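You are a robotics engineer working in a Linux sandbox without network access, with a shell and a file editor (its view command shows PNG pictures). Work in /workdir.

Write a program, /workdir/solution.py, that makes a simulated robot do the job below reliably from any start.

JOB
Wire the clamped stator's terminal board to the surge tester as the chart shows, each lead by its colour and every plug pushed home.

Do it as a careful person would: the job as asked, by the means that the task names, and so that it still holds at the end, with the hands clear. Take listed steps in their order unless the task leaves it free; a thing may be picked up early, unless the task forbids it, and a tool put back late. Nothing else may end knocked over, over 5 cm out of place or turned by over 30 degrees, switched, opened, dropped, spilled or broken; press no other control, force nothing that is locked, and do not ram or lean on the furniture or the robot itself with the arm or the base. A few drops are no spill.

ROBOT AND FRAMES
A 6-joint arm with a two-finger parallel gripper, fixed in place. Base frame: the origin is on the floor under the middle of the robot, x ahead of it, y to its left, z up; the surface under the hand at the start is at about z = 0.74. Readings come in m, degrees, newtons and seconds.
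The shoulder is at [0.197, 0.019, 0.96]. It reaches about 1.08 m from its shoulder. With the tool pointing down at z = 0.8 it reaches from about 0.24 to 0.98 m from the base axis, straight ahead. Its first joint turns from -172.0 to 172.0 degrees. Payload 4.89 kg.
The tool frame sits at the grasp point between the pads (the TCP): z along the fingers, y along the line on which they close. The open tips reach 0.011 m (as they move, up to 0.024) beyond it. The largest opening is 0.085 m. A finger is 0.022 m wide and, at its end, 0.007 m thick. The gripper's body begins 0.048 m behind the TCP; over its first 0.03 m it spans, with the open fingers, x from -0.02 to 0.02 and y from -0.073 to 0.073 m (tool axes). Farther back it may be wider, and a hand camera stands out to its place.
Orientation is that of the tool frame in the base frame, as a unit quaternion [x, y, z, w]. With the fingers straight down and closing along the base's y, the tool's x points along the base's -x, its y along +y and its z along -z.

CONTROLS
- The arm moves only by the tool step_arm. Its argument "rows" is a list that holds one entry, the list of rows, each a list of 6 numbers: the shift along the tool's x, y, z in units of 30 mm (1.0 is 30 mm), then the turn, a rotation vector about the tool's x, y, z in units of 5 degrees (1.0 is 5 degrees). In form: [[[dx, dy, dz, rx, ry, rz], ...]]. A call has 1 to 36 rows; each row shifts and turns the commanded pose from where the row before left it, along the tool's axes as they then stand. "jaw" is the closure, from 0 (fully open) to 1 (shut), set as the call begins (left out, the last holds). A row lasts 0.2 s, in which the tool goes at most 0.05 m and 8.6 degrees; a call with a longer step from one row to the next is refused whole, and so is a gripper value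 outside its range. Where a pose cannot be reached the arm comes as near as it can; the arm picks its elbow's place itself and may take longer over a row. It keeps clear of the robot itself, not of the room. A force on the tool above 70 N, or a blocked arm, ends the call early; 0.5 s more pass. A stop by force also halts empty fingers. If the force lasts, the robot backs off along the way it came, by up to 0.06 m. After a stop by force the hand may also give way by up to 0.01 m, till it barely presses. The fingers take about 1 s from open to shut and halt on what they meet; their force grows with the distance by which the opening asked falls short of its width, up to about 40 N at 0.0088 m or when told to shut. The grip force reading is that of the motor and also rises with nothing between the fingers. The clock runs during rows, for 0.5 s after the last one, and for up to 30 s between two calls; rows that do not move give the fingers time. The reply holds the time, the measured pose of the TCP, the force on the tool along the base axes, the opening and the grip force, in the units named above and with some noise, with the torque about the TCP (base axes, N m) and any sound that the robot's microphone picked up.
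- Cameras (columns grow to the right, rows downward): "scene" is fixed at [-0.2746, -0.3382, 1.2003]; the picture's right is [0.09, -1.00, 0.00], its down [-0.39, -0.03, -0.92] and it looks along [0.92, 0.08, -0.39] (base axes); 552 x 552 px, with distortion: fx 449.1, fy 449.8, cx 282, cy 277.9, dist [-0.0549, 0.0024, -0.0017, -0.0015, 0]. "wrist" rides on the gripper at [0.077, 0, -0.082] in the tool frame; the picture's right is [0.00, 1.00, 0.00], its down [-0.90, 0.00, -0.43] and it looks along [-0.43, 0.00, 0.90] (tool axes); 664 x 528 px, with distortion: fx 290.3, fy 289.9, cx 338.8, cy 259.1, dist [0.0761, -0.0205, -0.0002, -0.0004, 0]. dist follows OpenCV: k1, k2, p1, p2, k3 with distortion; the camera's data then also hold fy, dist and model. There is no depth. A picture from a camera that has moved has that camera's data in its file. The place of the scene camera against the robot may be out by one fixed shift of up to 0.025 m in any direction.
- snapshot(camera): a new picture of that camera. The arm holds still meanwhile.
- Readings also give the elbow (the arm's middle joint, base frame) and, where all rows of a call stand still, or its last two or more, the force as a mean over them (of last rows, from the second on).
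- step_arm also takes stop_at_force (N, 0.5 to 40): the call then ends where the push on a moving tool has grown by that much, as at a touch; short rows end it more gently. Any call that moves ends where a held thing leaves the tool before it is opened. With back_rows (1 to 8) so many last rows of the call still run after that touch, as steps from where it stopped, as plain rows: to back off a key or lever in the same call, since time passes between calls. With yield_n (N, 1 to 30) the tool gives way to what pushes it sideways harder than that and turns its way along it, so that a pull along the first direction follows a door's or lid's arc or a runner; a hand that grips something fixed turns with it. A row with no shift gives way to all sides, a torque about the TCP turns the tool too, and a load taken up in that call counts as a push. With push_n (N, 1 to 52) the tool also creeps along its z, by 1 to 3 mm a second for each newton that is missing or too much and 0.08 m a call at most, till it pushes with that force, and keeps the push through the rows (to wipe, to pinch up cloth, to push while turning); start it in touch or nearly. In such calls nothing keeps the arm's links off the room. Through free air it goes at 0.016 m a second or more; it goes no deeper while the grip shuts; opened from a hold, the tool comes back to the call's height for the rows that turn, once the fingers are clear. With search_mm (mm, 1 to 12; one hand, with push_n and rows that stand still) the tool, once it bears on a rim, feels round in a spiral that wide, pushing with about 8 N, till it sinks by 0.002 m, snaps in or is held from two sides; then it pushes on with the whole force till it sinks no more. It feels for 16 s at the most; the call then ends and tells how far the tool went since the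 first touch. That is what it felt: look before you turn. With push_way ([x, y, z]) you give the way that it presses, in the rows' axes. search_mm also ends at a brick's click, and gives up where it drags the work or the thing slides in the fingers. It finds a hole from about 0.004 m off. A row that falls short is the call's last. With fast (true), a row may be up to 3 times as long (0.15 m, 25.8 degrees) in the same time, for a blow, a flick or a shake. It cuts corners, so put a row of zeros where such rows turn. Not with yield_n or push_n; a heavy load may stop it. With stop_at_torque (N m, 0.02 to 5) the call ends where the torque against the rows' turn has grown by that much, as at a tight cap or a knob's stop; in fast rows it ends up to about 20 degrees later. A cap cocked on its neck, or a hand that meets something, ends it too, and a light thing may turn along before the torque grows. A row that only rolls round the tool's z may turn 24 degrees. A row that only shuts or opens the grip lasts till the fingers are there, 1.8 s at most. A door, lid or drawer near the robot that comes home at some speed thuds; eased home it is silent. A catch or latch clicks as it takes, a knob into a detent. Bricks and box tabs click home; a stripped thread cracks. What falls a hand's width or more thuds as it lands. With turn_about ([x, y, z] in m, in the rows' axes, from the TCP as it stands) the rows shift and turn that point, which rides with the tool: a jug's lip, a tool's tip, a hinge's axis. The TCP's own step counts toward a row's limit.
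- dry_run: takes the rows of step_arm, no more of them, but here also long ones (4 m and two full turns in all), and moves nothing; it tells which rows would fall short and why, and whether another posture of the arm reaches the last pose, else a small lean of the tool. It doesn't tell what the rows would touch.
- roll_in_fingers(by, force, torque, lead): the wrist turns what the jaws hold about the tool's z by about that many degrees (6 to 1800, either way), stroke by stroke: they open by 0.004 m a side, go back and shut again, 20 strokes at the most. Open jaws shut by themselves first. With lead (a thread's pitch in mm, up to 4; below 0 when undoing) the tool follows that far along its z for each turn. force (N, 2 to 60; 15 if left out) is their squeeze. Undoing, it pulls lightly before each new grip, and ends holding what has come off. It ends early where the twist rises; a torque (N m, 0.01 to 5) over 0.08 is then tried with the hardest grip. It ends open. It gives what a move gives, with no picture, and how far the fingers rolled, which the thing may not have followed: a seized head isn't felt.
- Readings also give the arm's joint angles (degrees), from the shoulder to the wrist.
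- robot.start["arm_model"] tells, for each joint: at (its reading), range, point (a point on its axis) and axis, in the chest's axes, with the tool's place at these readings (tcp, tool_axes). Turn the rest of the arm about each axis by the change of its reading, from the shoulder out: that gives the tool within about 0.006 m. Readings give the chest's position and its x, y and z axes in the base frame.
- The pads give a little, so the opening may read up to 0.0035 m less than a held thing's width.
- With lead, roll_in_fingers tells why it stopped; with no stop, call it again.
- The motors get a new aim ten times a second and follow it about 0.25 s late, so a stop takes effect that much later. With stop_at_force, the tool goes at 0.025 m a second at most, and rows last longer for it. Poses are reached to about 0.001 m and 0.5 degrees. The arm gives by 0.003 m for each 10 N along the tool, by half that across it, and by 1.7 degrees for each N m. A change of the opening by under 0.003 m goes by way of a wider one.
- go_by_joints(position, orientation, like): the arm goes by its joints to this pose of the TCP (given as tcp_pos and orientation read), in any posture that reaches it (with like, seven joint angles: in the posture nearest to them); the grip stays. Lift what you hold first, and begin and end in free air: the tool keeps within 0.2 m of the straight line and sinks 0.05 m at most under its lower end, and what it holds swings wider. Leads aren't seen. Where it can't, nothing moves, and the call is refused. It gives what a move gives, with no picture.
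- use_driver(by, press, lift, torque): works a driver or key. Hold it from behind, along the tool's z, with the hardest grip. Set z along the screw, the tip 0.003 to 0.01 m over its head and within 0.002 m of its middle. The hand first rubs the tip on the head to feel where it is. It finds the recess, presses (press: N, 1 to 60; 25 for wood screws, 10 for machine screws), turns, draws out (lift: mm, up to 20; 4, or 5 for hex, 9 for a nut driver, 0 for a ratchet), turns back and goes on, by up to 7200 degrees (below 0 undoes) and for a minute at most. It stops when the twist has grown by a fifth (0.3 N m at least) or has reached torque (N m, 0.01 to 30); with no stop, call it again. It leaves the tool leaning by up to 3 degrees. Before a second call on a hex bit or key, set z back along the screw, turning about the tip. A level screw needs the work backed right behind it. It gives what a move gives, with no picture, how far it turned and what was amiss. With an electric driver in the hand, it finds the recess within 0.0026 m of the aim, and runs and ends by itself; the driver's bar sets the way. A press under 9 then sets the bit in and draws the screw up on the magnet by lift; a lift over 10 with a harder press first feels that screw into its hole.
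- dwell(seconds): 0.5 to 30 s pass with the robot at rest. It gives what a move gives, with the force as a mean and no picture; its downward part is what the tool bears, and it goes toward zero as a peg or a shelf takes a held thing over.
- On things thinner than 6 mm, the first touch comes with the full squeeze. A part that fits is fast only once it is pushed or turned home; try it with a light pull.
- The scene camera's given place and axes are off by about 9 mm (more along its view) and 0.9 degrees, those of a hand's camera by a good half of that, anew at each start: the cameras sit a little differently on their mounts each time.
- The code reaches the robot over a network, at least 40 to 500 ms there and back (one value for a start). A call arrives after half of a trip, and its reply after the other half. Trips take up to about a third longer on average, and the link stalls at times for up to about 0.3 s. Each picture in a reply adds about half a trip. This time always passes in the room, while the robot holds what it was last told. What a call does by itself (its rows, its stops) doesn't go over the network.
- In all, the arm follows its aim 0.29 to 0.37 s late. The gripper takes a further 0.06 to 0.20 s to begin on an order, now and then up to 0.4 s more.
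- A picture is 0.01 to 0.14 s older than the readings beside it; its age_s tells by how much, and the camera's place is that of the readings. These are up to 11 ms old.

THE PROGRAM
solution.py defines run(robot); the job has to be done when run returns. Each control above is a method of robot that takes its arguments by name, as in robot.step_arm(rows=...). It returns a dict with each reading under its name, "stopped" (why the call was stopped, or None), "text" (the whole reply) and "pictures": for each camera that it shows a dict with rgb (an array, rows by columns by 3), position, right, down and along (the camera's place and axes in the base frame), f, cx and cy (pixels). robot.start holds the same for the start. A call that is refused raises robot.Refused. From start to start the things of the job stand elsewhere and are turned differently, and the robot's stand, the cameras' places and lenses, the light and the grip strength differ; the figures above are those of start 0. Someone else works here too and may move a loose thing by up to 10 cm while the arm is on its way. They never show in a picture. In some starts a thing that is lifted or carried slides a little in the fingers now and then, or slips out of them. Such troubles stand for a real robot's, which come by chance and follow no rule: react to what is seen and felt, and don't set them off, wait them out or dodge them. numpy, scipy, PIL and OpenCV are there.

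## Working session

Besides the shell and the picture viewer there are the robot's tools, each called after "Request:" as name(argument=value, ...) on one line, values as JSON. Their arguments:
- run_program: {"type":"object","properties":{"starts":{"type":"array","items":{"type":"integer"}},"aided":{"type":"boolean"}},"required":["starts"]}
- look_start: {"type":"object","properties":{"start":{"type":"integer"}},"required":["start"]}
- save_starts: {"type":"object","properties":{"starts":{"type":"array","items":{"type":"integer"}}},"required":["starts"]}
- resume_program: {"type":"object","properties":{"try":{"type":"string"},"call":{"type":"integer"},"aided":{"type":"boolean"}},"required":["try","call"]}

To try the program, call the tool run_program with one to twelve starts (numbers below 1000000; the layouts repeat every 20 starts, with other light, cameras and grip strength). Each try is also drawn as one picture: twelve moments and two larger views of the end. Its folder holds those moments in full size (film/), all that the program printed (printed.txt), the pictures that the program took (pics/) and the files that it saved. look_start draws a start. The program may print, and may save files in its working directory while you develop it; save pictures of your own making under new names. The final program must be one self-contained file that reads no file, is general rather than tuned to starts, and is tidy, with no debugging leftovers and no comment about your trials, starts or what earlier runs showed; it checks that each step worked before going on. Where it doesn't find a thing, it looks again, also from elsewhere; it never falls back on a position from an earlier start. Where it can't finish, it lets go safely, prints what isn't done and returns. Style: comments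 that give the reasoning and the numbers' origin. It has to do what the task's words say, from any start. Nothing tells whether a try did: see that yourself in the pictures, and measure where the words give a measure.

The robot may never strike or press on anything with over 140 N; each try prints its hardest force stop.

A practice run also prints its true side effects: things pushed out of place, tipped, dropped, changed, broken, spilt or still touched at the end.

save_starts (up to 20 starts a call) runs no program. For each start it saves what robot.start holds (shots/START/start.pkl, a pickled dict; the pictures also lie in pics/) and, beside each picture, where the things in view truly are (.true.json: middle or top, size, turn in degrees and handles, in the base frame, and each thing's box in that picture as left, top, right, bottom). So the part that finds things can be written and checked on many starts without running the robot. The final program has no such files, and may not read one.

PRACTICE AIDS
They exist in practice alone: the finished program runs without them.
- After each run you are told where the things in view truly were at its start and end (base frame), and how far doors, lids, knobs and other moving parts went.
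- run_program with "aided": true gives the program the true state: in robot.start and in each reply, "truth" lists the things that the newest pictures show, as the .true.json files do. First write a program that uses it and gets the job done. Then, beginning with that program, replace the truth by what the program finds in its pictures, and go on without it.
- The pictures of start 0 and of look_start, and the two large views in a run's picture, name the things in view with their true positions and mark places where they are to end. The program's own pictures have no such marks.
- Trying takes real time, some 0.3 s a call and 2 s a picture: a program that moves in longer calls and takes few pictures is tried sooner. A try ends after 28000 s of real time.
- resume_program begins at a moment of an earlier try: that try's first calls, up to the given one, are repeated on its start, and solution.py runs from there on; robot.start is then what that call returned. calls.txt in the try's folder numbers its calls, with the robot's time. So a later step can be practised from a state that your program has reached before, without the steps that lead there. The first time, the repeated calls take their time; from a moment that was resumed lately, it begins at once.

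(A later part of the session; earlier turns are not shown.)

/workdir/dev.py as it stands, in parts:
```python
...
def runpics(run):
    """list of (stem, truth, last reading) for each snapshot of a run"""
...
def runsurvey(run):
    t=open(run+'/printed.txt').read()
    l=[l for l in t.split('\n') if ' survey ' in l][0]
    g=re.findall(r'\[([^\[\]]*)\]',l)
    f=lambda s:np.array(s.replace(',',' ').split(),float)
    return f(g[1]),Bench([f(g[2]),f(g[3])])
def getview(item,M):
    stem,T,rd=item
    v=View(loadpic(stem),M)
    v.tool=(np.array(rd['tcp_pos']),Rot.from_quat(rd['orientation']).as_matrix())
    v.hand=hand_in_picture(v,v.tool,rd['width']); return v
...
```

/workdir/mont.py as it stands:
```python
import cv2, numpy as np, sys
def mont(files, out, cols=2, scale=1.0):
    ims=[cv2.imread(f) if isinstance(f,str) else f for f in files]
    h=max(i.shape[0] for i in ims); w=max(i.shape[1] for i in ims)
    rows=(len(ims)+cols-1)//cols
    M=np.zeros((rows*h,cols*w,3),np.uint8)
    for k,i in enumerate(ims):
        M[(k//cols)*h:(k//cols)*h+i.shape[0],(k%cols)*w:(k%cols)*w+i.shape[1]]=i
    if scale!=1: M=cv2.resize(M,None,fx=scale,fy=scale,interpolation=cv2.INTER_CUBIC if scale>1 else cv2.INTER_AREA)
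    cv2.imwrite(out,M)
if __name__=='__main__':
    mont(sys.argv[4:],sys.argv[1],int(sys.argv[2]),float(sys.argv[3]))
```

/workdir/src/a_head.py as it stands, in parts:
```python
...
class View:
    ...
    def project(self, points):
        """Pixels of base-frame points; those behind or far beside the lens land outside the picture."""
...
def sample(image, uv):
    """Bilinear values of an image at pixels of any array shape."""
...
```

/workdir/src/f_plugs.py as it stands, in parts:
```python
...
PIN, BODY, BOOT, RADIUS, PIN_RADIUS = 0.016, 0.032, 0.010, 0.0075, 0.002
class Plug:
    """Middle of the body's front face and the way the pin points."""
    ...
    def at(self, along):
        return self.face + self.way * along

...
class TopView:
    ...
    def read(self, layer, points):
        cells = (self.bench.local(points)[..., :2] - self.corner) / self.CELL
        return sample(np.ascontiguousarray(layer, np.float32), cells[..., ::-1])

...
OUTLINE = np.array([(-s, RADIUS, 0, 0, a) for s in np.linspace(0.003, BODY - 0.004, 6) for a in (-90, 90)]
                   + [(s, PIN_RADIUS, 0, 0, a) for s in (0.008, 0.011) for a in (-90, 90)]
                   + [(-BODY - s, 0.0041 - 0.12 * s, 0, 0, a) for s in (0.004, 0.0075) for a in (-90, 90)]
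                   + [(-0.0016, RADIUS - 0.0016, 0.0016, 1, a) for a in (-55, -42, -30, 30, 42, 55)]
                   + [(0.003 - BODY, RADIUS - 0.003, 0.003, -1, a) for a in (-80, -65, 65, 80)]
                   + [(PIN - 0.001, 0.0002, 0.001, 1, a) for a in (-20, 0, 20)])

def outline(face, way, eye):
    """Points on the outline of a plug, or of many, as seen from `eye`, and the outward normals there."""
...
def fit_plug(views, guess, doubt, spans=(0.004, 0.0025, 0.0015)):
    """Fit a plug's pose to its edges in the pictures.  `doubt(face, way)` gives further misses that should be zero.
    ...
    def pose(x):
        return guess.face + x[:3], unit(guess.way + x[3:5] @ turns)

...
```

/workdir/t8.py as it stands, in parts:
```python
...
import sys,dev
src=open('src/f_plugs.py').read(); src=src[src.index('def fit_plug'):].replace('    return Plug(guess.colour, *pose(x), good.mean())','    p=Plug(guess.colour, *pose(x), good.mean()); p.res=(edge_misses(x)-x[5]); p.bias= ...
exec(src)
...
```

```bash
cd /workdir && cat src/x_hands.py exp5.py; cat dev.py pm.py
```

```text
# ---------------------------------------------------------------- taking a plug and pushing it home

PAD_CORNER = np.array([-0.011, 0.0, 0.024])   # the corner of a nearly shut pad that is lowest in a leaning hand


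def plug_in_hand(slant):
    """Face and way, in tool axes, of a plug taken from the table at this angle between its pin and the fingers.

    The pads' corner reaches 6.5 mm below the plug's axis, 1 mm short of the table, and the middle of the line
    of contact is 23 mm behind the face, so that the tips stay well off the panel."""
    way = np.array([np.sin(slant), 0, np.cos(slant)])
    above = np.array([np.cos(slant), 0, -np.sin(slant)])
    return PAD_CORNER + 0.0065 * above + (0.0065 * (np.tan(slant) - 1 / np.tan(slant)) / 2 + 0.023) * way, way


def grasp_pose(plug, slant):
    axes = tool_axes(bearing(plug.way), np.pi / 2 - slant + np.arcsin(plug.way[2]), np.pi)
    return plug.face - axes @ plug_in_hand(slant)[0], axes


def upright_pose(point, held, yaw):
    """The pose in which the held plug points straight down with its face at `point`, the fingers leaning out along `yaw`."""
    face, way = held
    axes = tool_axes(yaw, np.arctan2(way[0], way[2]), 0)
    axes = Rot.from_rotvec(np.cross(axes @ way, -UP)).as_matrix() @ axes
    return point - axes @ face, axes


def moved(pose, shift):
    return pose[0] + shift, pose[1]


class Hands(Scout):
    LOOK_UP = 0.05    # height over the grasp from which the plug is seen between the fingers
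    HOVER = 0.075     # height of the plug's face over the panel at which it passes over the other leads

    def carry_path(self, start, held, socket, yaw, side, kin):
        """Poses that take a held plug to above a socket and turn it upright, with the way the hand rolls; or None.

        The way leads along the table in front of the panels, so that the cable trails there and not over the sockets."""
        bench, face = self.bench, held[0]
        goal = upright_pose(bench.sockets[socket] + UP * self.HOVER, held, yaw)
        a, b = (Rot.from_matrix(pose[1]).as_euler("ZYZ") for pose in (start, goal))
        here, there = (bench.local(pose[0] + pose[1] @ face) for pose in (start, goal))
        spin = (kin.joints(*goal) - kin.joints(*start))[0, 5]
        roll = np.sign(spin)
        turn = np.array([wrap(b[0] - a[0]), b[1] - a[1], roll * ((roll * (b[2] - a[2])) % (2 * np.pi))])
        for lane in (-0.12, -0.09, -0.06, -0.02):
            high = 0.085 if lane < -0.1 else there[2]
            beyond = there[1] - 0.03 * np.sign(here[1] - there[1])
            entry = np.clip(here[1], -0.24, 0.24)
            corners = np.array([here, (*here[:2], max(high, here[2])), (min(lane, here[0]), entry, high), (lane, beyond, high),
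                                ((lane + there[0]) / 2, there[1], there[2]), there])
            marks = np.r_[0, np.cumsum(np.linalg.norm(np.diff(corners, axis=0), axis=1) + 1e-6)]
            along = np.linspace(0, marks[-1], 70)
            points = bench.origin + np.array([np.interp(along, marks, c) for c in corners.T]).T @ bench.frame
            for begin, end in ((0.15, 0.85), (0.4, 1.0), (0.0, 0.5), (0.65, 1.0)):
                share = ramp((along - marks[1]) / (marks[-1] - marks[1]), begin, end)
                axes = Rot.from_euler("ZYZ", a + share[:, None] * turn).as_matrix()
                path = list(zip(points - axes @ face, axes))
                if self.passable(path, 0.015, 0.002, kin):
                    return path, roll
        return None

    def insertion_yaws(self, held, socket, kin):
        """The directions of the fingers with which a plug so held can go into the socket, with their gaps to other leads."""
        yaws = self.bench.yaw + np.radians(np.arange(-90, 91, 10))
        point = self.bench.sockets[socket]
        home = [upright_pose(point - UP * 0.003, held, yaw) for yaw in yaws]
        good = (self.clearance(home, 0.028, kin) > 0.002) & (self.clearance([moved(p, UP * self.HOVER) for p in home], 0.015, kin) > 0)
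        # A standing plug's cable arches up to 7 cm over the panel.
        return yaws[good], self.clearance(home, 0.028, kin, self.obstacles(0.02, 0.07))[good]

    def plan(self, plug, socket, side):
        """The best way to take this plug and put it in: (cost, posture, slant, yaw at the socket), or None."""
        options = []
        for kin in self.arm.postures:
            for slant in np.radians([30, 35, 40, 45, 50, 55]):
                grasp, held = grasp_pose(plug, slant), plug_in_hand(slant)
                if self.clearance([grasp, moved(grasp, UP * self.LOOK_UP)], 0.028, kin).min() < 0.002:
                    continue
                for yaw, gap in zip(*self.insertion_yaws(held, socket, kin)):
                    roll = np.sign((kin.joints(*upright_pose(self.bench.sockets[socket], held, yaw)) - kin.joints(*grasp))[0, 5])
                    # The cable ends up on the side to which the hand rolls; a hand turned that way lets it fall to the front.
                    cost = (abs(yaw - self.bench.yaw - roll * 0.9) + 0.8 * (roll != side) + 3 * abs(slant - np.radians(33))
                            + 25 * max(-gap, 0) + 0.4 * (kin is not self.arm.kin) + 0.3 * (kin.sense > 0))
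                    options.append((cost, kin, slant, yaw))
        for cost, kin, slant, yaw in sorted(options, key=lambda o: o[0])[:40]:
            if self.carry_path(grasp_pose(plug, slant), plug_in_hand(slant), socket, yaw, side, kin):
                return cost, kin, slant, yaw
        return None

    def reach(self, goal, **options):
        """Go to a pose in two legs; the second makes up for what the joints' friction left over in the first."""
        arm = self.arm
        short = moved(goal, unit(arm.aim[0] - goal[0]) * 0.008)
        if not arm.go(*short, step=0.02, settle=2):
            return False
        return arm.go(goal[0] + short[0] - arm.pose[0], goal[1], step=0.004, settle=2, **options)

    def lying(self, view, rough):
        """A plug's pose from one picture, given that it lies on the table or on a cable there."""
        rest = rough.at(-BODY / 2)[2]
        return fit_plug([view], rough, lambda face, way: [((face - way * BODY / 2)[2] - rest) / 0.001, way[2] / 0.03])

    def take(self, plug, kin, slant, opening):
        """Grip a lying plug.  Returns its face and way in tool axes."""
        arm = self.arm
        self.travel(moved(grasp_pose(plug, slant), UP * self.LOOK_UP), kin, opening=opening)
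        view = arm.look()
        near = self.lying(view, plug)
        note("near", near.face, near.way, near.quality, near.face - plug.face)
        if near.quality < 0.6:
            raise Trouble(f"the {plug.colour} plug is no longer where it was seen")
        self.reach(grasp_pose(near, slant), stop_at_force=8)
        place, axes = arm.pose
        arm.grip(0)
        note("grip", arm.width, arm.reading["gripper_force"], arm.pose[0] - grasp_pose(near, slant)[0], arm.force)
        if not 0.0125 < arm.width < 0.0162:
            raise Trouble(f"the fingers closed to {arm.width * 1000:.1f} mm, not on the plug alone")
        flat = np.array([1, 0, 1])
        return (near.face - place) @ axes * flat, unit(near.way @ axes * flat)

    def check_hold(self, colour, held):
        """The held plug's face and way as the hand camera sees them now."""
        place, axes = self.arm.pose
        view = self.arm.look()

        def doubt(face, way):
            shift, turn = (face - place) @ axes - held[0], way @ axes - held[1]
            return np.r_[shift / (0.002, 0.0004, 0.002), turn / (0.03, 0.008, 0.03)]

        plug = fit_plug([view], Plug(colour, place + axes @ held[0], axes @ held[1]), doubt)
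        now = (plug.face - place) @ axes, plug.way @ axes
        note("hold", now[0] - held[0], now[1] - held[1], plug.quality, held)
        return held

    def insert(self, held, socket, yaw):
        arm, point = self.arm, self.bench.sockets[socket]

        def pose(height):
            return upright_pose(point + UP * height, held, yaw)

        def face():
            return arm.pose[0] + arm.pose[1] @ held[0] - point

        arm.go(*pose(PIN + 0.008), step=0.02, settle=2)
        off = pose(PIN + 0.008)[0] - arm.pose[0]
        note("above", face(), arm.force)
        arm.look()
        arm.go(*moved(pose(PIN - 0.006), off), step=0.003, settle=2, stop_at_force=6)
        note("in", face(), arm.force)
        if face()[2] > PIN - 0.003:
            return False
        arm.go(*moved(pose(-0.007), off), step=0.003, settle=2, stop_at_force=25)
        note("home", face(), arm.force)
        return "snap" in arm.text

    def sweep(self, held, socket, yaw):
        arm, point = self.arm, self.bench.sockets[socket]
        centre = upright_pose(point + UP * (PIN + 0.001), held, yaw)
        arm.go(*moved(centre, UP * 0.008), settle=2, step=0.02)
        arm.trim()
        self.reach(centre, stop_at_force=5)
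        note("sweep", arm.pose[0] - centre[0], arm.force)
        centre = arm.aim
        turns = np.linspace(0, 2.2, 90)
        arm.follow([moved(centre, heading(2 * np.pi * t) * min(0.016 * t, 0.016)) for t in turns] + [centre], step=0.008, settle=2)
        note("swept", arm.pose[0] - centre[0], arm.force)
        arm.look()

    def let_go(self):
        arm = self.arm
        arm.go(*arm.pose, settle=0) if False else None
        arm.grip(0.028)
        arm.trim()
        arm.go(arm.aim[0] - arm.aim[1][:, 2] * 0.06, step=0.02, settle=2)
        note("back", arm.force)
def run(robot):
    J=Hands(robot); views=J.survey(); b=J.bench
    want=J.colours_of_sockets(views); note(want)
    order=[('red',0),('red',1),('blue',0),('blue',1),('yellow',1),('yellow',0),('green',1),('green',0),('black',1),('black',0),('white',0),('white',1)]
    for colour,panel in order:
        socket=[i for i in range(6*panel,6*panel+6) if want[i]==colour][0]
        sv=0.3 if colour in('red','blue','white') else -0.3
        for attempt in range(2):
          try:
            view=J.look_at(b.at(0.03,sv),0.33,yaw=b.yaw)
            top=TopView(view,b,RADIUS,b.at(0.03,sv),0.3)
            plugs=[J.lying(view,p) for p in top.plugs(colour)[:3]]
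            plugs=[p for p in plugs if p.quality>0.75]
            mate=[i for i in J.standing if J.standing[i]==colour]
            side=np.sign(b.local(b.sockets[mate[0]]-b.sockets[socket]+b.origin)[1]) if mate else np.sign(sv)
            plans=[(J.plan(p,socket,side),p) for p in plugs]
            plans=[x for x in plans if x[0]]
            note('==',colour,socket,len(plugs),len(plans))
            if not plans: break
            (cost,kin,slant,yaw),plug=min(plans,key=lambda x:x[0][0])
            note('plan',cost,kin.sense,np.degrees(slant),np.degrees(yaw-b.yaw),b.local(plug.face))
            held=J.take(plug,kin,slant,0.028)
            J.arm.trim()
            path,roll=J.carry_path(J.arm.aim,held,socket,yaw,side,kin)
            ok=J.arm.follow(path,step=0.03,settle=2)
            note('carried',ok,roll,J.arm.width,J.arm.force)
            J.arm.trim()
            J.check_hold(colour,held)
            ok=J.insert(held,socket,yaw)
            if not ok:
                J.arm.look()
                J.sweep(held,socket,yaw)
                ok=J.insert(held,socket,yaw)
            J.let_go()
            J.standing[socket]=colour
            J.look_at(b.at(-0.02,0,0.04),0.3,yaw=b.yaw,lean=0.3)
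            break
          except Trouble as e:
            note('trouble',e)
            J.arm.grip(0.028)
import json,glob,os,sys
for f in sorted(glob.glob('/workdir/src/[a-y]_*.py')): exec(compile(open(f).read(),f,'exec'))
np.set_printoptions(precision=4,suppress=True,linewidth=200)
def loadpic(stem):
    d=json.load(open(stem+'.json')); d['rgb']=cv2.imread(stem+'.png')[:,:,::-1].copy(); return d
def save(name,rgb,scale=1):
    if scale!=1: rgb=cv2.resize(rgb,None,fx=scale,fy=scale,interpolation=cv2.INTER_CUBIC)
    cv2.imwrite(name,rgb[:,:,::-1] if rgb.ndim==3 else rgb)
from mont import mont
import re
def runpics(run):
    """list of (stem, truth, last reading) for each snapshot of a run"""
    stems=[f[:-4] for f in sorted(glob.glob(run+'/pics/*.png')) if '/000_' not in f]
    out=[];last=None;rd=None
    for l in open(run+'/log.jsonl'):
        r=json.loads(l)
        if r.get('truth') is not None: last=r['truth']
        if 'tcp_pos' in r: rd=r
        if r['name']=='snapshot' and len(out)<len(stems): out.append((stems[len(out)],last,rd))
    return out
def runsurvey(run):
    t=open(run+'/printed.txt').read()
    l=[l for l in t.split('\n') if ' survey ' in l][0]
    g=re.findall(r'\[([^\[\]]*)\]',l)
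    f=lambda s:np.array(s.replace(',',' ').split(),float)
    return f(g[1]),Bench([f(g[2]),f(g[3])])
def getview(item,M):
    stem,T,rd=item
    v=View(loadpic(stem),M)
    v.tool=(np.array(rd['tcp_pos']),Rot.from_quat(rd['orientation']).as_matrix())
    v.hand=hand_in_picture(v,v.tool,rd['width']); return v
def trueplugs(T):
    return [(t['name'].split()[0],np.array(t['centre']),t['yaw'],t['tilt']) for t in (T or []) if t['name'].endswith('plug')]
def drawplug(im,v,p,col=(255,0,255),k=1):
    for q in v.project(outline(p.face,p.way,v.pos)[0]):
        cv2.circle(im,tuple(((q+0.5)*k-0.5).round().astype(int)),1,col,-1)
import sys
from dev import *
# pm.py run cols scale crop(x0,y0,x1,y1 or -) picnumbers...
run='runs/'+sys.argv[1]; P=runpics(run); ims=[]
for k in sys.argv[5:]:
    im=cv2.imread(P[int(k)-1][0]+'.png')
    if sys.argv[4]!='-':
        x0,y0,x1,y1=map(int,sys.argv[4].split(',')); im=im[y0:y1,x0:x1].copy()
    cv2.putText(im,k,(3,16),0,0.6,(255,0,255),2); ims.append(im)
mont(ims,'v/a.png',int(sys.argv[2]),float(sys.argv[3]))
```

```bash
cd /workdir && ls runs runs/009_start12 runs/009_start12/film && cat t5.py t7.py && nproc && free -g
```

```text
runs:
002_start1
003_start0
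004_start0
005_start0
006_start1
006_start14
006_start15
006_start17
006_start3
006_start9
007_start9
008_start9
009_start0
009_start12

runs/009_start12:
calls.txt
film
film.png
log.jsonl
pics
printed.txt
solution.py

runs/009_start12/film:
00_0s.png
01_26s.png
02_58s.png
03_85s.png
04_114s.png
05_151s.png
06_208s.png
07_264s.png
08_330s.png
09_415s.png
10_517s.png
11_623s.png
from t4 import *
J=job(0); print(J.robot.start['arm_model']['range'], np.degrees(J.arm.kin.joints(*J.arm.pose)), J.robot.start['joint angles'])
for s in range(20):
    J=job(s); b=J.bench; line=[]
    for p in plugs(s,b):
        oks=[]
        for kin in J.arm.postures:
            ok=[]
            for th in (30,35,40,45,50,55):
                g=gp(p,np.radians(th))
                c=J.clearance([g,(g[0]+UP*0.05,g[1])],0.028,kin)
                if c.min()>0.002: ok.append(th)
            oks.append(ok[0] if ok else 99)
        if min(oks)>35: line.append(f"{p.colour[:3]}:{oks} r{np.linalg.norm(p.face[:2]-J.kin.base[:2]):.2f}")
    print(s,' '.join(line).replace('99','-'))
from dev import *
import sys
ims=[]
for run in sys.argv[1:]:
    run='runs/'+run; M,b=runsurvey(run); P=runpics(run)
    L=open(run+'/printed.txt').read().split('\n'); col=None
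    for l in L:
        m=re.search(r'== (\w+)',l)
        if m: col=m.group(1)
        if '] hold' not in l: continue
        k=int(re.search(r' p(\d+)',l).group(1)); g=[np.array(x.replace(',',' ').split(),float) for x in re.findall(r'\[([^\[\]]*)\]',l)[1:]]
        v=getview(P[k-1],M); place,axes=v.tool; held=g[2:4]
        tp=[t for t in P[k-1][1] if t['name']==col+' plug' and t['centre'][2]>0.82]
        nom=Plug(col,place+axes@held[0],axes@held[1])
        s=''
        if tp:
            t=tp[0]; s='true-nom centre %s tilt %d'%(((np.array(t['centre'])-nom.at(-0.013))@axes*1000).round(1),t['tilt'])
        print(k,col,'fit',((g[0]-0.013*g[1])*1000).round(1),round(np.degrees(g[1][0]/held[1][2]),1),s)
        im=cv2.resize(v.rgb,None,fx=3,fy=3,interpolation=cv2.INTER_CUBIC); drawplug(im,v,nom,k=3)
        x,y=(v.project(nom.at(-0.013))*3).astype(int); ims.append(im[y-190:y+260,x-100:x+100,::-1])
mont(ims,'v/a.png',8)
2
               total        used        free      shared  buff/cache   available
Mem:               3           0           3           0           0           3
Swap:              0           0           0
```

View /workdir/start0/pics/000_scene.png

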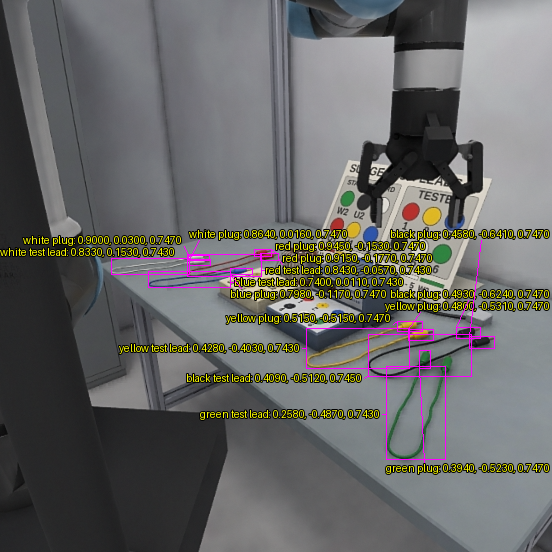

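View /workdir/runs/009_start12/film.png

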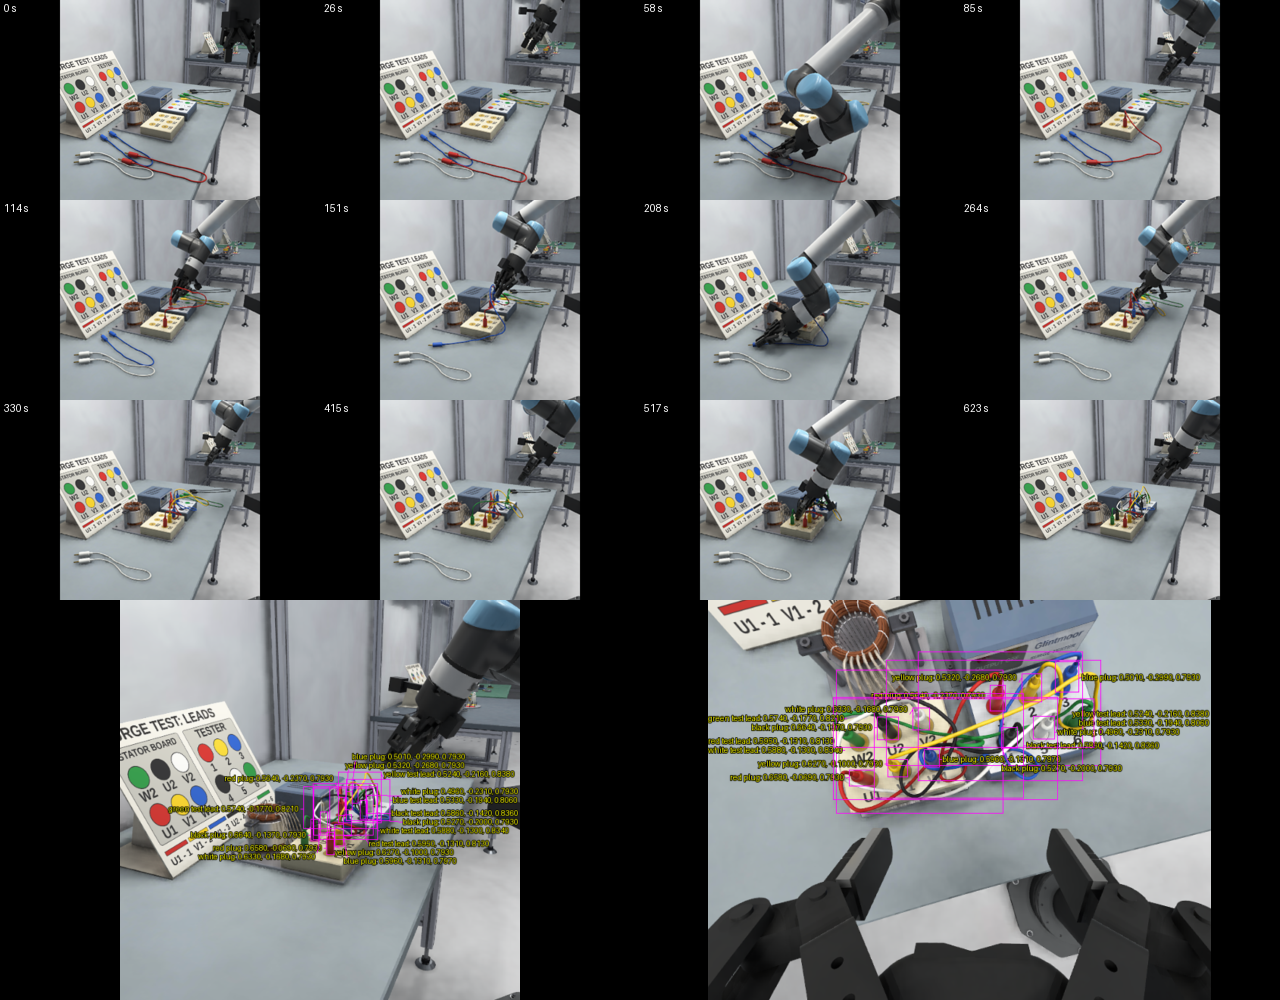

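```bash
cd /workdir && cat t4.py mont.py; grep -c . runs/009_start12/printed.txt; grep -n '==\|plan' runs/009_start12/printed.txt | cut -c1-150
```

```text
import pickle
from dev import *
B=pickle.load(open('layouts.pkl','rb'))
class R: pass
def job(s):
    r=R(); r.start=pickle.load(open(f'shots/{s}/start.pkl','rb')); J=Job(r); J.bench=Bench(B[s][0]); return J
def plugs(s,b):
    out=[]
    for t in B[s][1]:
        if t['name'].endswith('plug'):
            w=heading(np.radians(t['yaw']+90)); w*=np.sign(w@b.away)
            out.append(Plug(t['name'].split()[0],np.r_[t['centre'][:2],0.7475]+0.013*w,w))
        if t['name']=='green test lead' and not any(p.colour=='green' for p in out):
            c=np.array(t['corners']); c=c[np.argsort(b.local(c)[:,0])]; w=c[2:].mean(0)-c[:2].mean(0); w[2]=0; w=unit(w)
            for k in (2,3): out.append(Plug('green',np.r_[c[k,:2],0.7475]+0.042*w,w))
    return sorted(out,key=lambda p:-b.local(p.face)[1])
def hold(theta,depth=0.0065,behind=0.023):
    p=np.array([np.sin(theta),0,np.cos(theta)])
    G=np.array([-0.011,0,0.024])+depth*np.array([np.cos(theta),0,-np.sin(theta)])+depth*(np.tan(theta)-1/np.tan(theta))/2*p
    return G+behind*p,p
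def gp(p,th):
    F,_=hold(th); Rr=tool_axes(bearing(p.way),np.pi/2-th,np.pi); return p.face-Rr@F,Rr
if __name__=='__main__':
  for s in range(20):
    J=job(s); b=J.bench; line=[]
    for p in plugs(s,b):
        ok=[]
        for th in (25,30,35,40,45,50,55,60):
            g=gp(p,np.radians(th))
            c=J.clearance([g,(g[0]+UP*0.05,g[1])],0.028)
            if c.min()>0.002: ok.append(th)
        q=J.kin.joints(*gp(p,np.radians(35)))[0]
        why='far' if np.isnan(q).any() or q[2]<0.21 else 'q1' if q[0]<-1.86 else 'q3' if q[2]>2.39 else 'q5' if not -2.79<q[4]<-0.35 else 'box'
        if 35 not in ok and 30 not in ok: line.append(f"{p.colour[:3]}:{why}{ok[:1]} r{np.linalg.norm(p.face[:2]-J.kin.base[:2]):.2f}")
    print(s,(b.local(J.kin.base)[:2]).round(2),' '.join(line))
import cv2, numpy as np, sys
def mont(files, out, cols=2, scale=1.0):
    ims=[cv2.imread(f) if isinstance(f,str) else f for f in files]
    h=max(i.shape[0] for i in ims); w=max(i.shape[1] for i in ims)
    rows=(len(ims)+cols-1)//cols
    M=np.zeros((rows*h,cols*w,3),np.uint8)
    for k,i in enumerate(ims):
        M[(k//cols)*h:(k//cols)*h+i.shape[0],(k%cols)*w:(k%cols)*w+i.shape[1]]=i
    if scale!=1: M=cv2.resize(M,None,fx=scale,fy=scale,interpolation=cv2.INTER_CUBIC if scale>1 else cv2.INTER_AREA)
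    cv2.imwrite(out,M)
if __name__=='__main__':
    mont(sys.argv[4:],sys.argv[1],int(sys.argv[2]),float(sys.argv[3]))
143
3:[19 p9 t46.3] == red 3 2 2
4:[19 p9 t46.3] plan 0.1321 -1 35.0 50.0 [0.0305 0.3016 0.0061]
14:[36 p14 t88.3] == red 6 1 1
15:[36 p14 t88.3] plan 0.1321 -1 35.0 50.0 [0.0115 0.3435 0.0075]
25:[53 p19 t131.6] == blue 5 2 2
26:[53 p19 t131.6] plan 0.1321 -1 35.0 50.0 [0.1717 0.2085 0.0067]
40:[80 p27 t195.9] == blue 8 1 1
41:[80 p27 t195.9] plan 0.1321 -1 35.0 50.0 [0.1105 0.2774 0.0071]
51:[97 p32 t238.8] == yellow 7 2 2
52:[97 p32 t238.8] plan 1.3396 -1 40.0 -10.0 [ 0.0443 -0.2258  0.0069]
62:[114 p37 t282.3] == yellow 4 1 1
63:[114 p37 t282.3] plan 1.1876 -1 35.0 0.0 [ 0.0548 -0.2861  0.0068]
73:[132 p42 t329.6] == green 11 2 2
74:[132 p42 t329.6] plan 0.1321 -1 35.0 -50.0 [ 0.0647 -0.3541  0.0071]
84:[149 p47 t372.3] == green 0 1 1
85:[149 p47 t372.3] plan 1.3349 -1 30.0 -10.0 [ 0.0644 -0.3043  0.0072]
95:[167 p52 t418.9] == black 9 2 2
96:[167 p52 t418.9] plan 0.1321 -1 35.0 -50.0 [ 0.0518 -0.4312  0.0078]
111:[194 p60 t483.8] == black 1 1 1
112:[194 p60 t483.8] plan 1.5095 -1 30.0 0.0 [-0.0388 -0.3009  0.0073]
122:[212 p65 t532.2] == white 2 2 2
123:[212 p65 t532.2] plan 0.7236 -1 35.0 70.0 [0.1734 0.3722 0.007 ]
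133:[229 p70 t574.6] == white 10 1 1
134:[229 p70 t574.6] plan 4.5649 1 40.0 80.0 [0.0376 0.3536 0.0079]
```

```bash
cd /workdir && python3 t7.py 009_start12 009_start0 | cut -c1-140
```

```text
11 red fit [-0.7 -0.1 -0.5] 2.8 true-nom centre [ 1.  -0.  -1.2] tilt 1
16 red fit [-1.3 -0.   1. ] 0.3 true-nom centre [ 0.9 -0.1 -0.3] tilt 2
21 blue fit [-1.5 -0.2  0.7] 2.3 true-nom centre [ 0.8  0.4 -0.6] tilt 2
29 blue fit [-1.8 -0.2  0.3] 1.1 true-nom centre [ 0.   0.1 -1.1] tilt 2
34 yellow fit [-1.7  0.3 -0.7] -0.1 true-nom centre [-0.6  0.4 -1.2] tilt 2
39 yellow fit [-1.3 -0.1 -0.1] 4.0 true-nom centre [ 0.6 -0.2 -1.5] tilt 1
44 green fit [-1.   0.7 -0.5] 1.6 
49 green fit [-2.   0.2  0.6] 0.5 
54 black fit [-2.   0.6  0.9] 1.3 true-nom centre [-0.4 -0.1 -0.2] tilt 1
62 black fit [-1.9  0.2  2.3] 0.1 true-nom centre [ 0.9 -0.4  0.1] tilt 3
67 white fit [-1.7 -0.6  0.2] 1.3 true-nom centre [ 0.6 -0.2 -0.8] tilt 0
72 white fit [-1.1 -0.2 -0.7] 0.2 true-nom centre [ 0.1 -0.5  0.1] tilt 2
8 red fit [-0.4  0.1  0. ] 5.6 true-nom centre [ 2.1  0.1 -0.6] tilt 25
16 red fit [-0.7 -0.1 -1.1] 1.6 true-nom centre [ 0.2 -0.5 -0.8] tilt 3
21 blue fit [-0.9 -0.7 -0.5] 1.5 true-nom centre [ 0.7 -0.5 -0.2] tilt 2
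```

View /workdir/v/a.png

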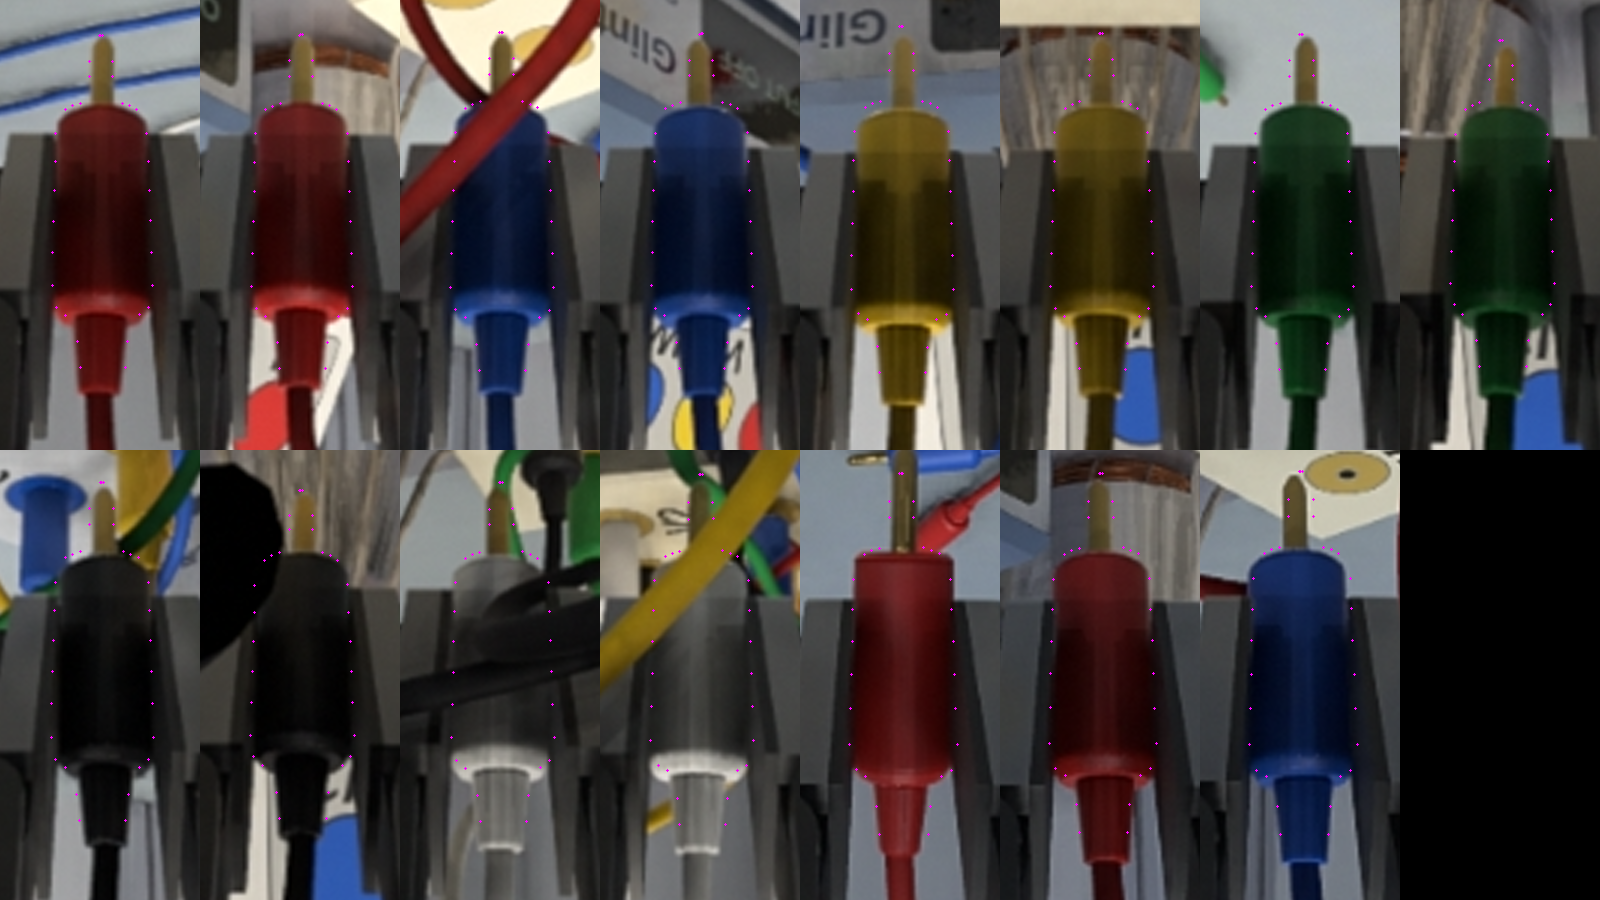

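```bash
cd /workdir && cp -r src src_old1 && python3 - <<'E'
import re
p='src/f_plugs.py'; s=open(p).read()
s=s.replace("""                   + [(0.003 - BODY, RADIUS - 0.003, 0.003, -1, a) for a in (-80, -65, 65, 80)]
""","""                   + [(0.003 - BODY, RADIUS - 0.003, 0.003, -1, a) for a in (-80, -65, 65, 80)]
""")
s+='''

def plug_between_fingers(view, pose, held, tip_height=None):
    """Face and way in tool axes of the plug in the hand, and the fit's quality.

    Between flat pads a plug can only slide and turn in the tool's xz plane, so that plane is searched.
    With the pin's tip known to rest at a height, the distance from the lens is certain too."""
    place, axes = pose
    middle, slant = held[0] - held[1] * BODY / 2, np.arctan2(held[1][0], held[1][2])
    turn, along, across = (m.ravel() for m in np.meshgrid(np.radians(np.arange(-40, 41, 2)), np.arange(-0.014, 0.0141, 0.0007),
                                                          np.arange(-0.006, 0.0061, 0.003)))
    ways = np.c_[np.sin(slant + turn), 0 * turn, np.cos(slant + turn)]
    faces = middle + ways * (BODY / 2 + along[:, None]) + np.cross([0, 1, 0], ways) * across[:, None]
    points, normals = outline(place + faces @ axes.T, ways @ axes.T, view.pos)
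    step = sample(view.tones, view.project(points + 0.0004 * normals)) - sample(view.tones, view.project(points - 0.0004 * normals))
    # The ends tell where the plug is; its sides look much the same in every pose.
    weight = np.where(OUTLINE[:, 3] == 0, 0.4, 1) * np.where(OUTLINE[:, 0] > 0.012, 2, 1)
    score = np.sqrt(np.minimum(np.linalg.norm(step, axis=2), 50)) @ weight / weight.sum() - 0.3 * np.abs(turn) - 30 * np.abs(across)
    starts = [held]
    for _ in range(3):
        best = score.argmax()
        starts.append((faces[best], ways[best]))
        score[(np.abs(turn - turn[best]) < 0.1) & (np.abs(along - along[best]) < 0.003)] = 0

    def doubt(face, way):
        shift = (face - way * BODY / 2 - place) @ axes - middle
        rest = 0 if tip_height is None else (face + way * PIN)[2] - tip_height
        return np.r_[shift / (0.003, 0.0004, 0.003), way @ axes[:, 1] / 0.008, rest / 0.0005]

    fits = [fit_plug([view], Plug("", place + axes @ face, axes @ way), doubt, (0.0015, 0.001)) for face, way in starts]
    for f in fits: note("  fit", ((f.at(PIN) - place) @ axes - held[0] - PIN * held[1]) * 1000, np.degrees(np.arctan2(*(f.way @ axes)[::2]) - slant), f.quality)
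    plug = max(fits, key=lambda f: f.quality + 0.06 * (f is fits[0]))
    return ((plug.face - place) @ axes, plug.way @ axes), plug.quality
'''
open(p,'w').write(s)
E
cat > t9.py <<'E'
from dev import *
import sys,time
def note(*a): print(*[round(float(x),2) if isinstance(x,(float,np.floating)) else (x.round(1) if isinstance(x,np.ndarray) else x) for x in a],end=' |')
import dev; dev.note=note
for run in sys.argv[1:]:
    run='runs/'+run; M,b=runsurvey(run); P=runpics(run)
    L=open(run+'/printed.txt').read().split('\n'); col=None
    for l in L:
        m=re.search(r'== (\w+)',l)
        if m: col=m.group(1)
        if '] hold' not in l: continue
        k=int(re.search(r' p(\d+)',l).group(1)); g=[np.array(x.replace(',',' ').split(),float) for x in re.findall(r'\[([^\[\]]*)\]',l)[1:]]
        v=getview(P[k-1],M); held=g[2:4]
        print(k,col,end=' '); t=time.time(); plug_between_fingers(v,v.tool,held); print(round(time.time()-t,1))
E
python3 t9.py 009_start12 009_start0 | sed 's/  fit//g'
```

```text
11 red  [ 0.8  0.4 -2. ] 2.04 0.97 | [ 0.9  0.4 -2.3] 1.74 0.97 | [ 1.1  0.4 -2.4] 2.1 1.0 | [ 5.2  0.3 -6.5] 11.63 1.0 |0.8
16 red  [-0.3  0.3 -0.7] -1.05 0.94 | [-0.2  0.3 -0.8] -1.05 1.0 | [-0.4  0.3 -0.5] -1.03 0.88 | [-0.2  0.3 -0.8] -1.04 0.97 |0.8
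21 blue  [-0.4 -0.1 -0.1] 4.36 0.91 | [-0.4 -0.1 -0.2] 5.23 0.85 | [-0.3 -0.1 -0.2] 5.34 0.85 | [-0.5 -0.1  0.1] 4.71 0.88 |0.9
29 blue  [-1.1 -0.4 -0.5] 0.23 1.0 | [-1.  -0.4 -0.7] 0.29 1.0 | [-1.1 -0.4 -0.5] 0.19 1.0 | [ 0.4 -0.4 -3.6] -0.3 0.94 |0.9
34 yellow  [-1.4  0.5 -1.3] -1.28 1.0 | [-1.2  0.5 -1.6] -1.42 1.0 | [-1.4  0.5 -1.3] -1.51 1.0 | [-1.2  0.5 -1.6] -1.38 1.0 |0.7
39 yellow  [ 3.6 -0.  -4.9] 10.49 0.97 | [ 3.7 -0.  -5. ] 10.4 0.97 | [ 3.7 -0.  -5.1] 10.39 0.97 | [ 3.7 -0.  -5.1] 10.49 0.97 |0.8
44 green  [-0.2  0.8 -0.8] 0.98 0.97 | [-0.1  0.8 -1.1] 0.93 0.94 | [-0.2  0.8 -0.8] 0.95 0.94 | [-0.   0.8 -1.1] 0.93 0.94 |0.6
49 green  [-1.3  0.7 -0.4] -0.49 0.91 | [ 1.3  0.7 -5.6] -1.44 0.88 | [-1.2  0.7 -0.5] -0.58 1.0 | [ 12.1   0.2 -14.2] 31.31 0.82 |0.7
54 black  [-1.6  0.6  1. ] 0.77 0.85 | [-1.3  0.6  0.5] 0.58 0.85 | [-1.6  0.6  1.1] 0.77 0.82 | [-1.2  0.6  0.2] 0.55 0.85 |1.0
62 black  [-1.2  0.6  1. ] -0.92 0.79 | [-1.2  0.6  0.9] -0.96 0.79 | [-0.8  0.6 -0. ] -1.41 0.7 | [-1.6  0.6  1.7] -0.62 0.79 |0.7
67 white  [-0.7 -0.2 -1.5] -0.36 0.76 | [-0.5 -0.3 -1.6] -0.2 0.76 | [ 11.5  -0.6 -15.6] 28.17 0.67 | [-0.6 -0.3 -1.6] 0.01 0.79 |0.8
72 white  [ 2.8 -0.3 -5.1] 6.82 0.82 | [ 2.6 -0.2 -4.9] 6.6 0.76 | [ 2.9 -0.3 -5.3] 6.93 0.82 | [-0.8 -0.2 -1.7] -2.03 0.79 |0.9
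8 red  [ 2.4  0.4 -2.4] 6.47 0.97 | [ 10.1   0.3 -11.2] 23.17 1.0 | [  9.9   0.3 -10.9] 23.71 1.0 | [ 10.6   0.3 -12.4] 28.28 1.0 |1.0
16 red  [ 0.3 -0.3 -2.1] 0.52 0.97 | [ 0.4 -0.3 -2.3] 0.54 0.97 | [ 0.3 -0.3 -2.2] 0.59 0.97 | [  8.2  -0.4 -10.3] 17.66 0.97 |0.7
21 blue  [ 0.3 -1.2 -1.9] 0.22 0.94 | [ 0.5 -1.2 -2.3] 0.13 0.94 | [ 0.4 -1.2 -2.2] 0.11 0.94 | [ 0.5 -1.2 -2.2] 0.16 0.94 |0.6
```

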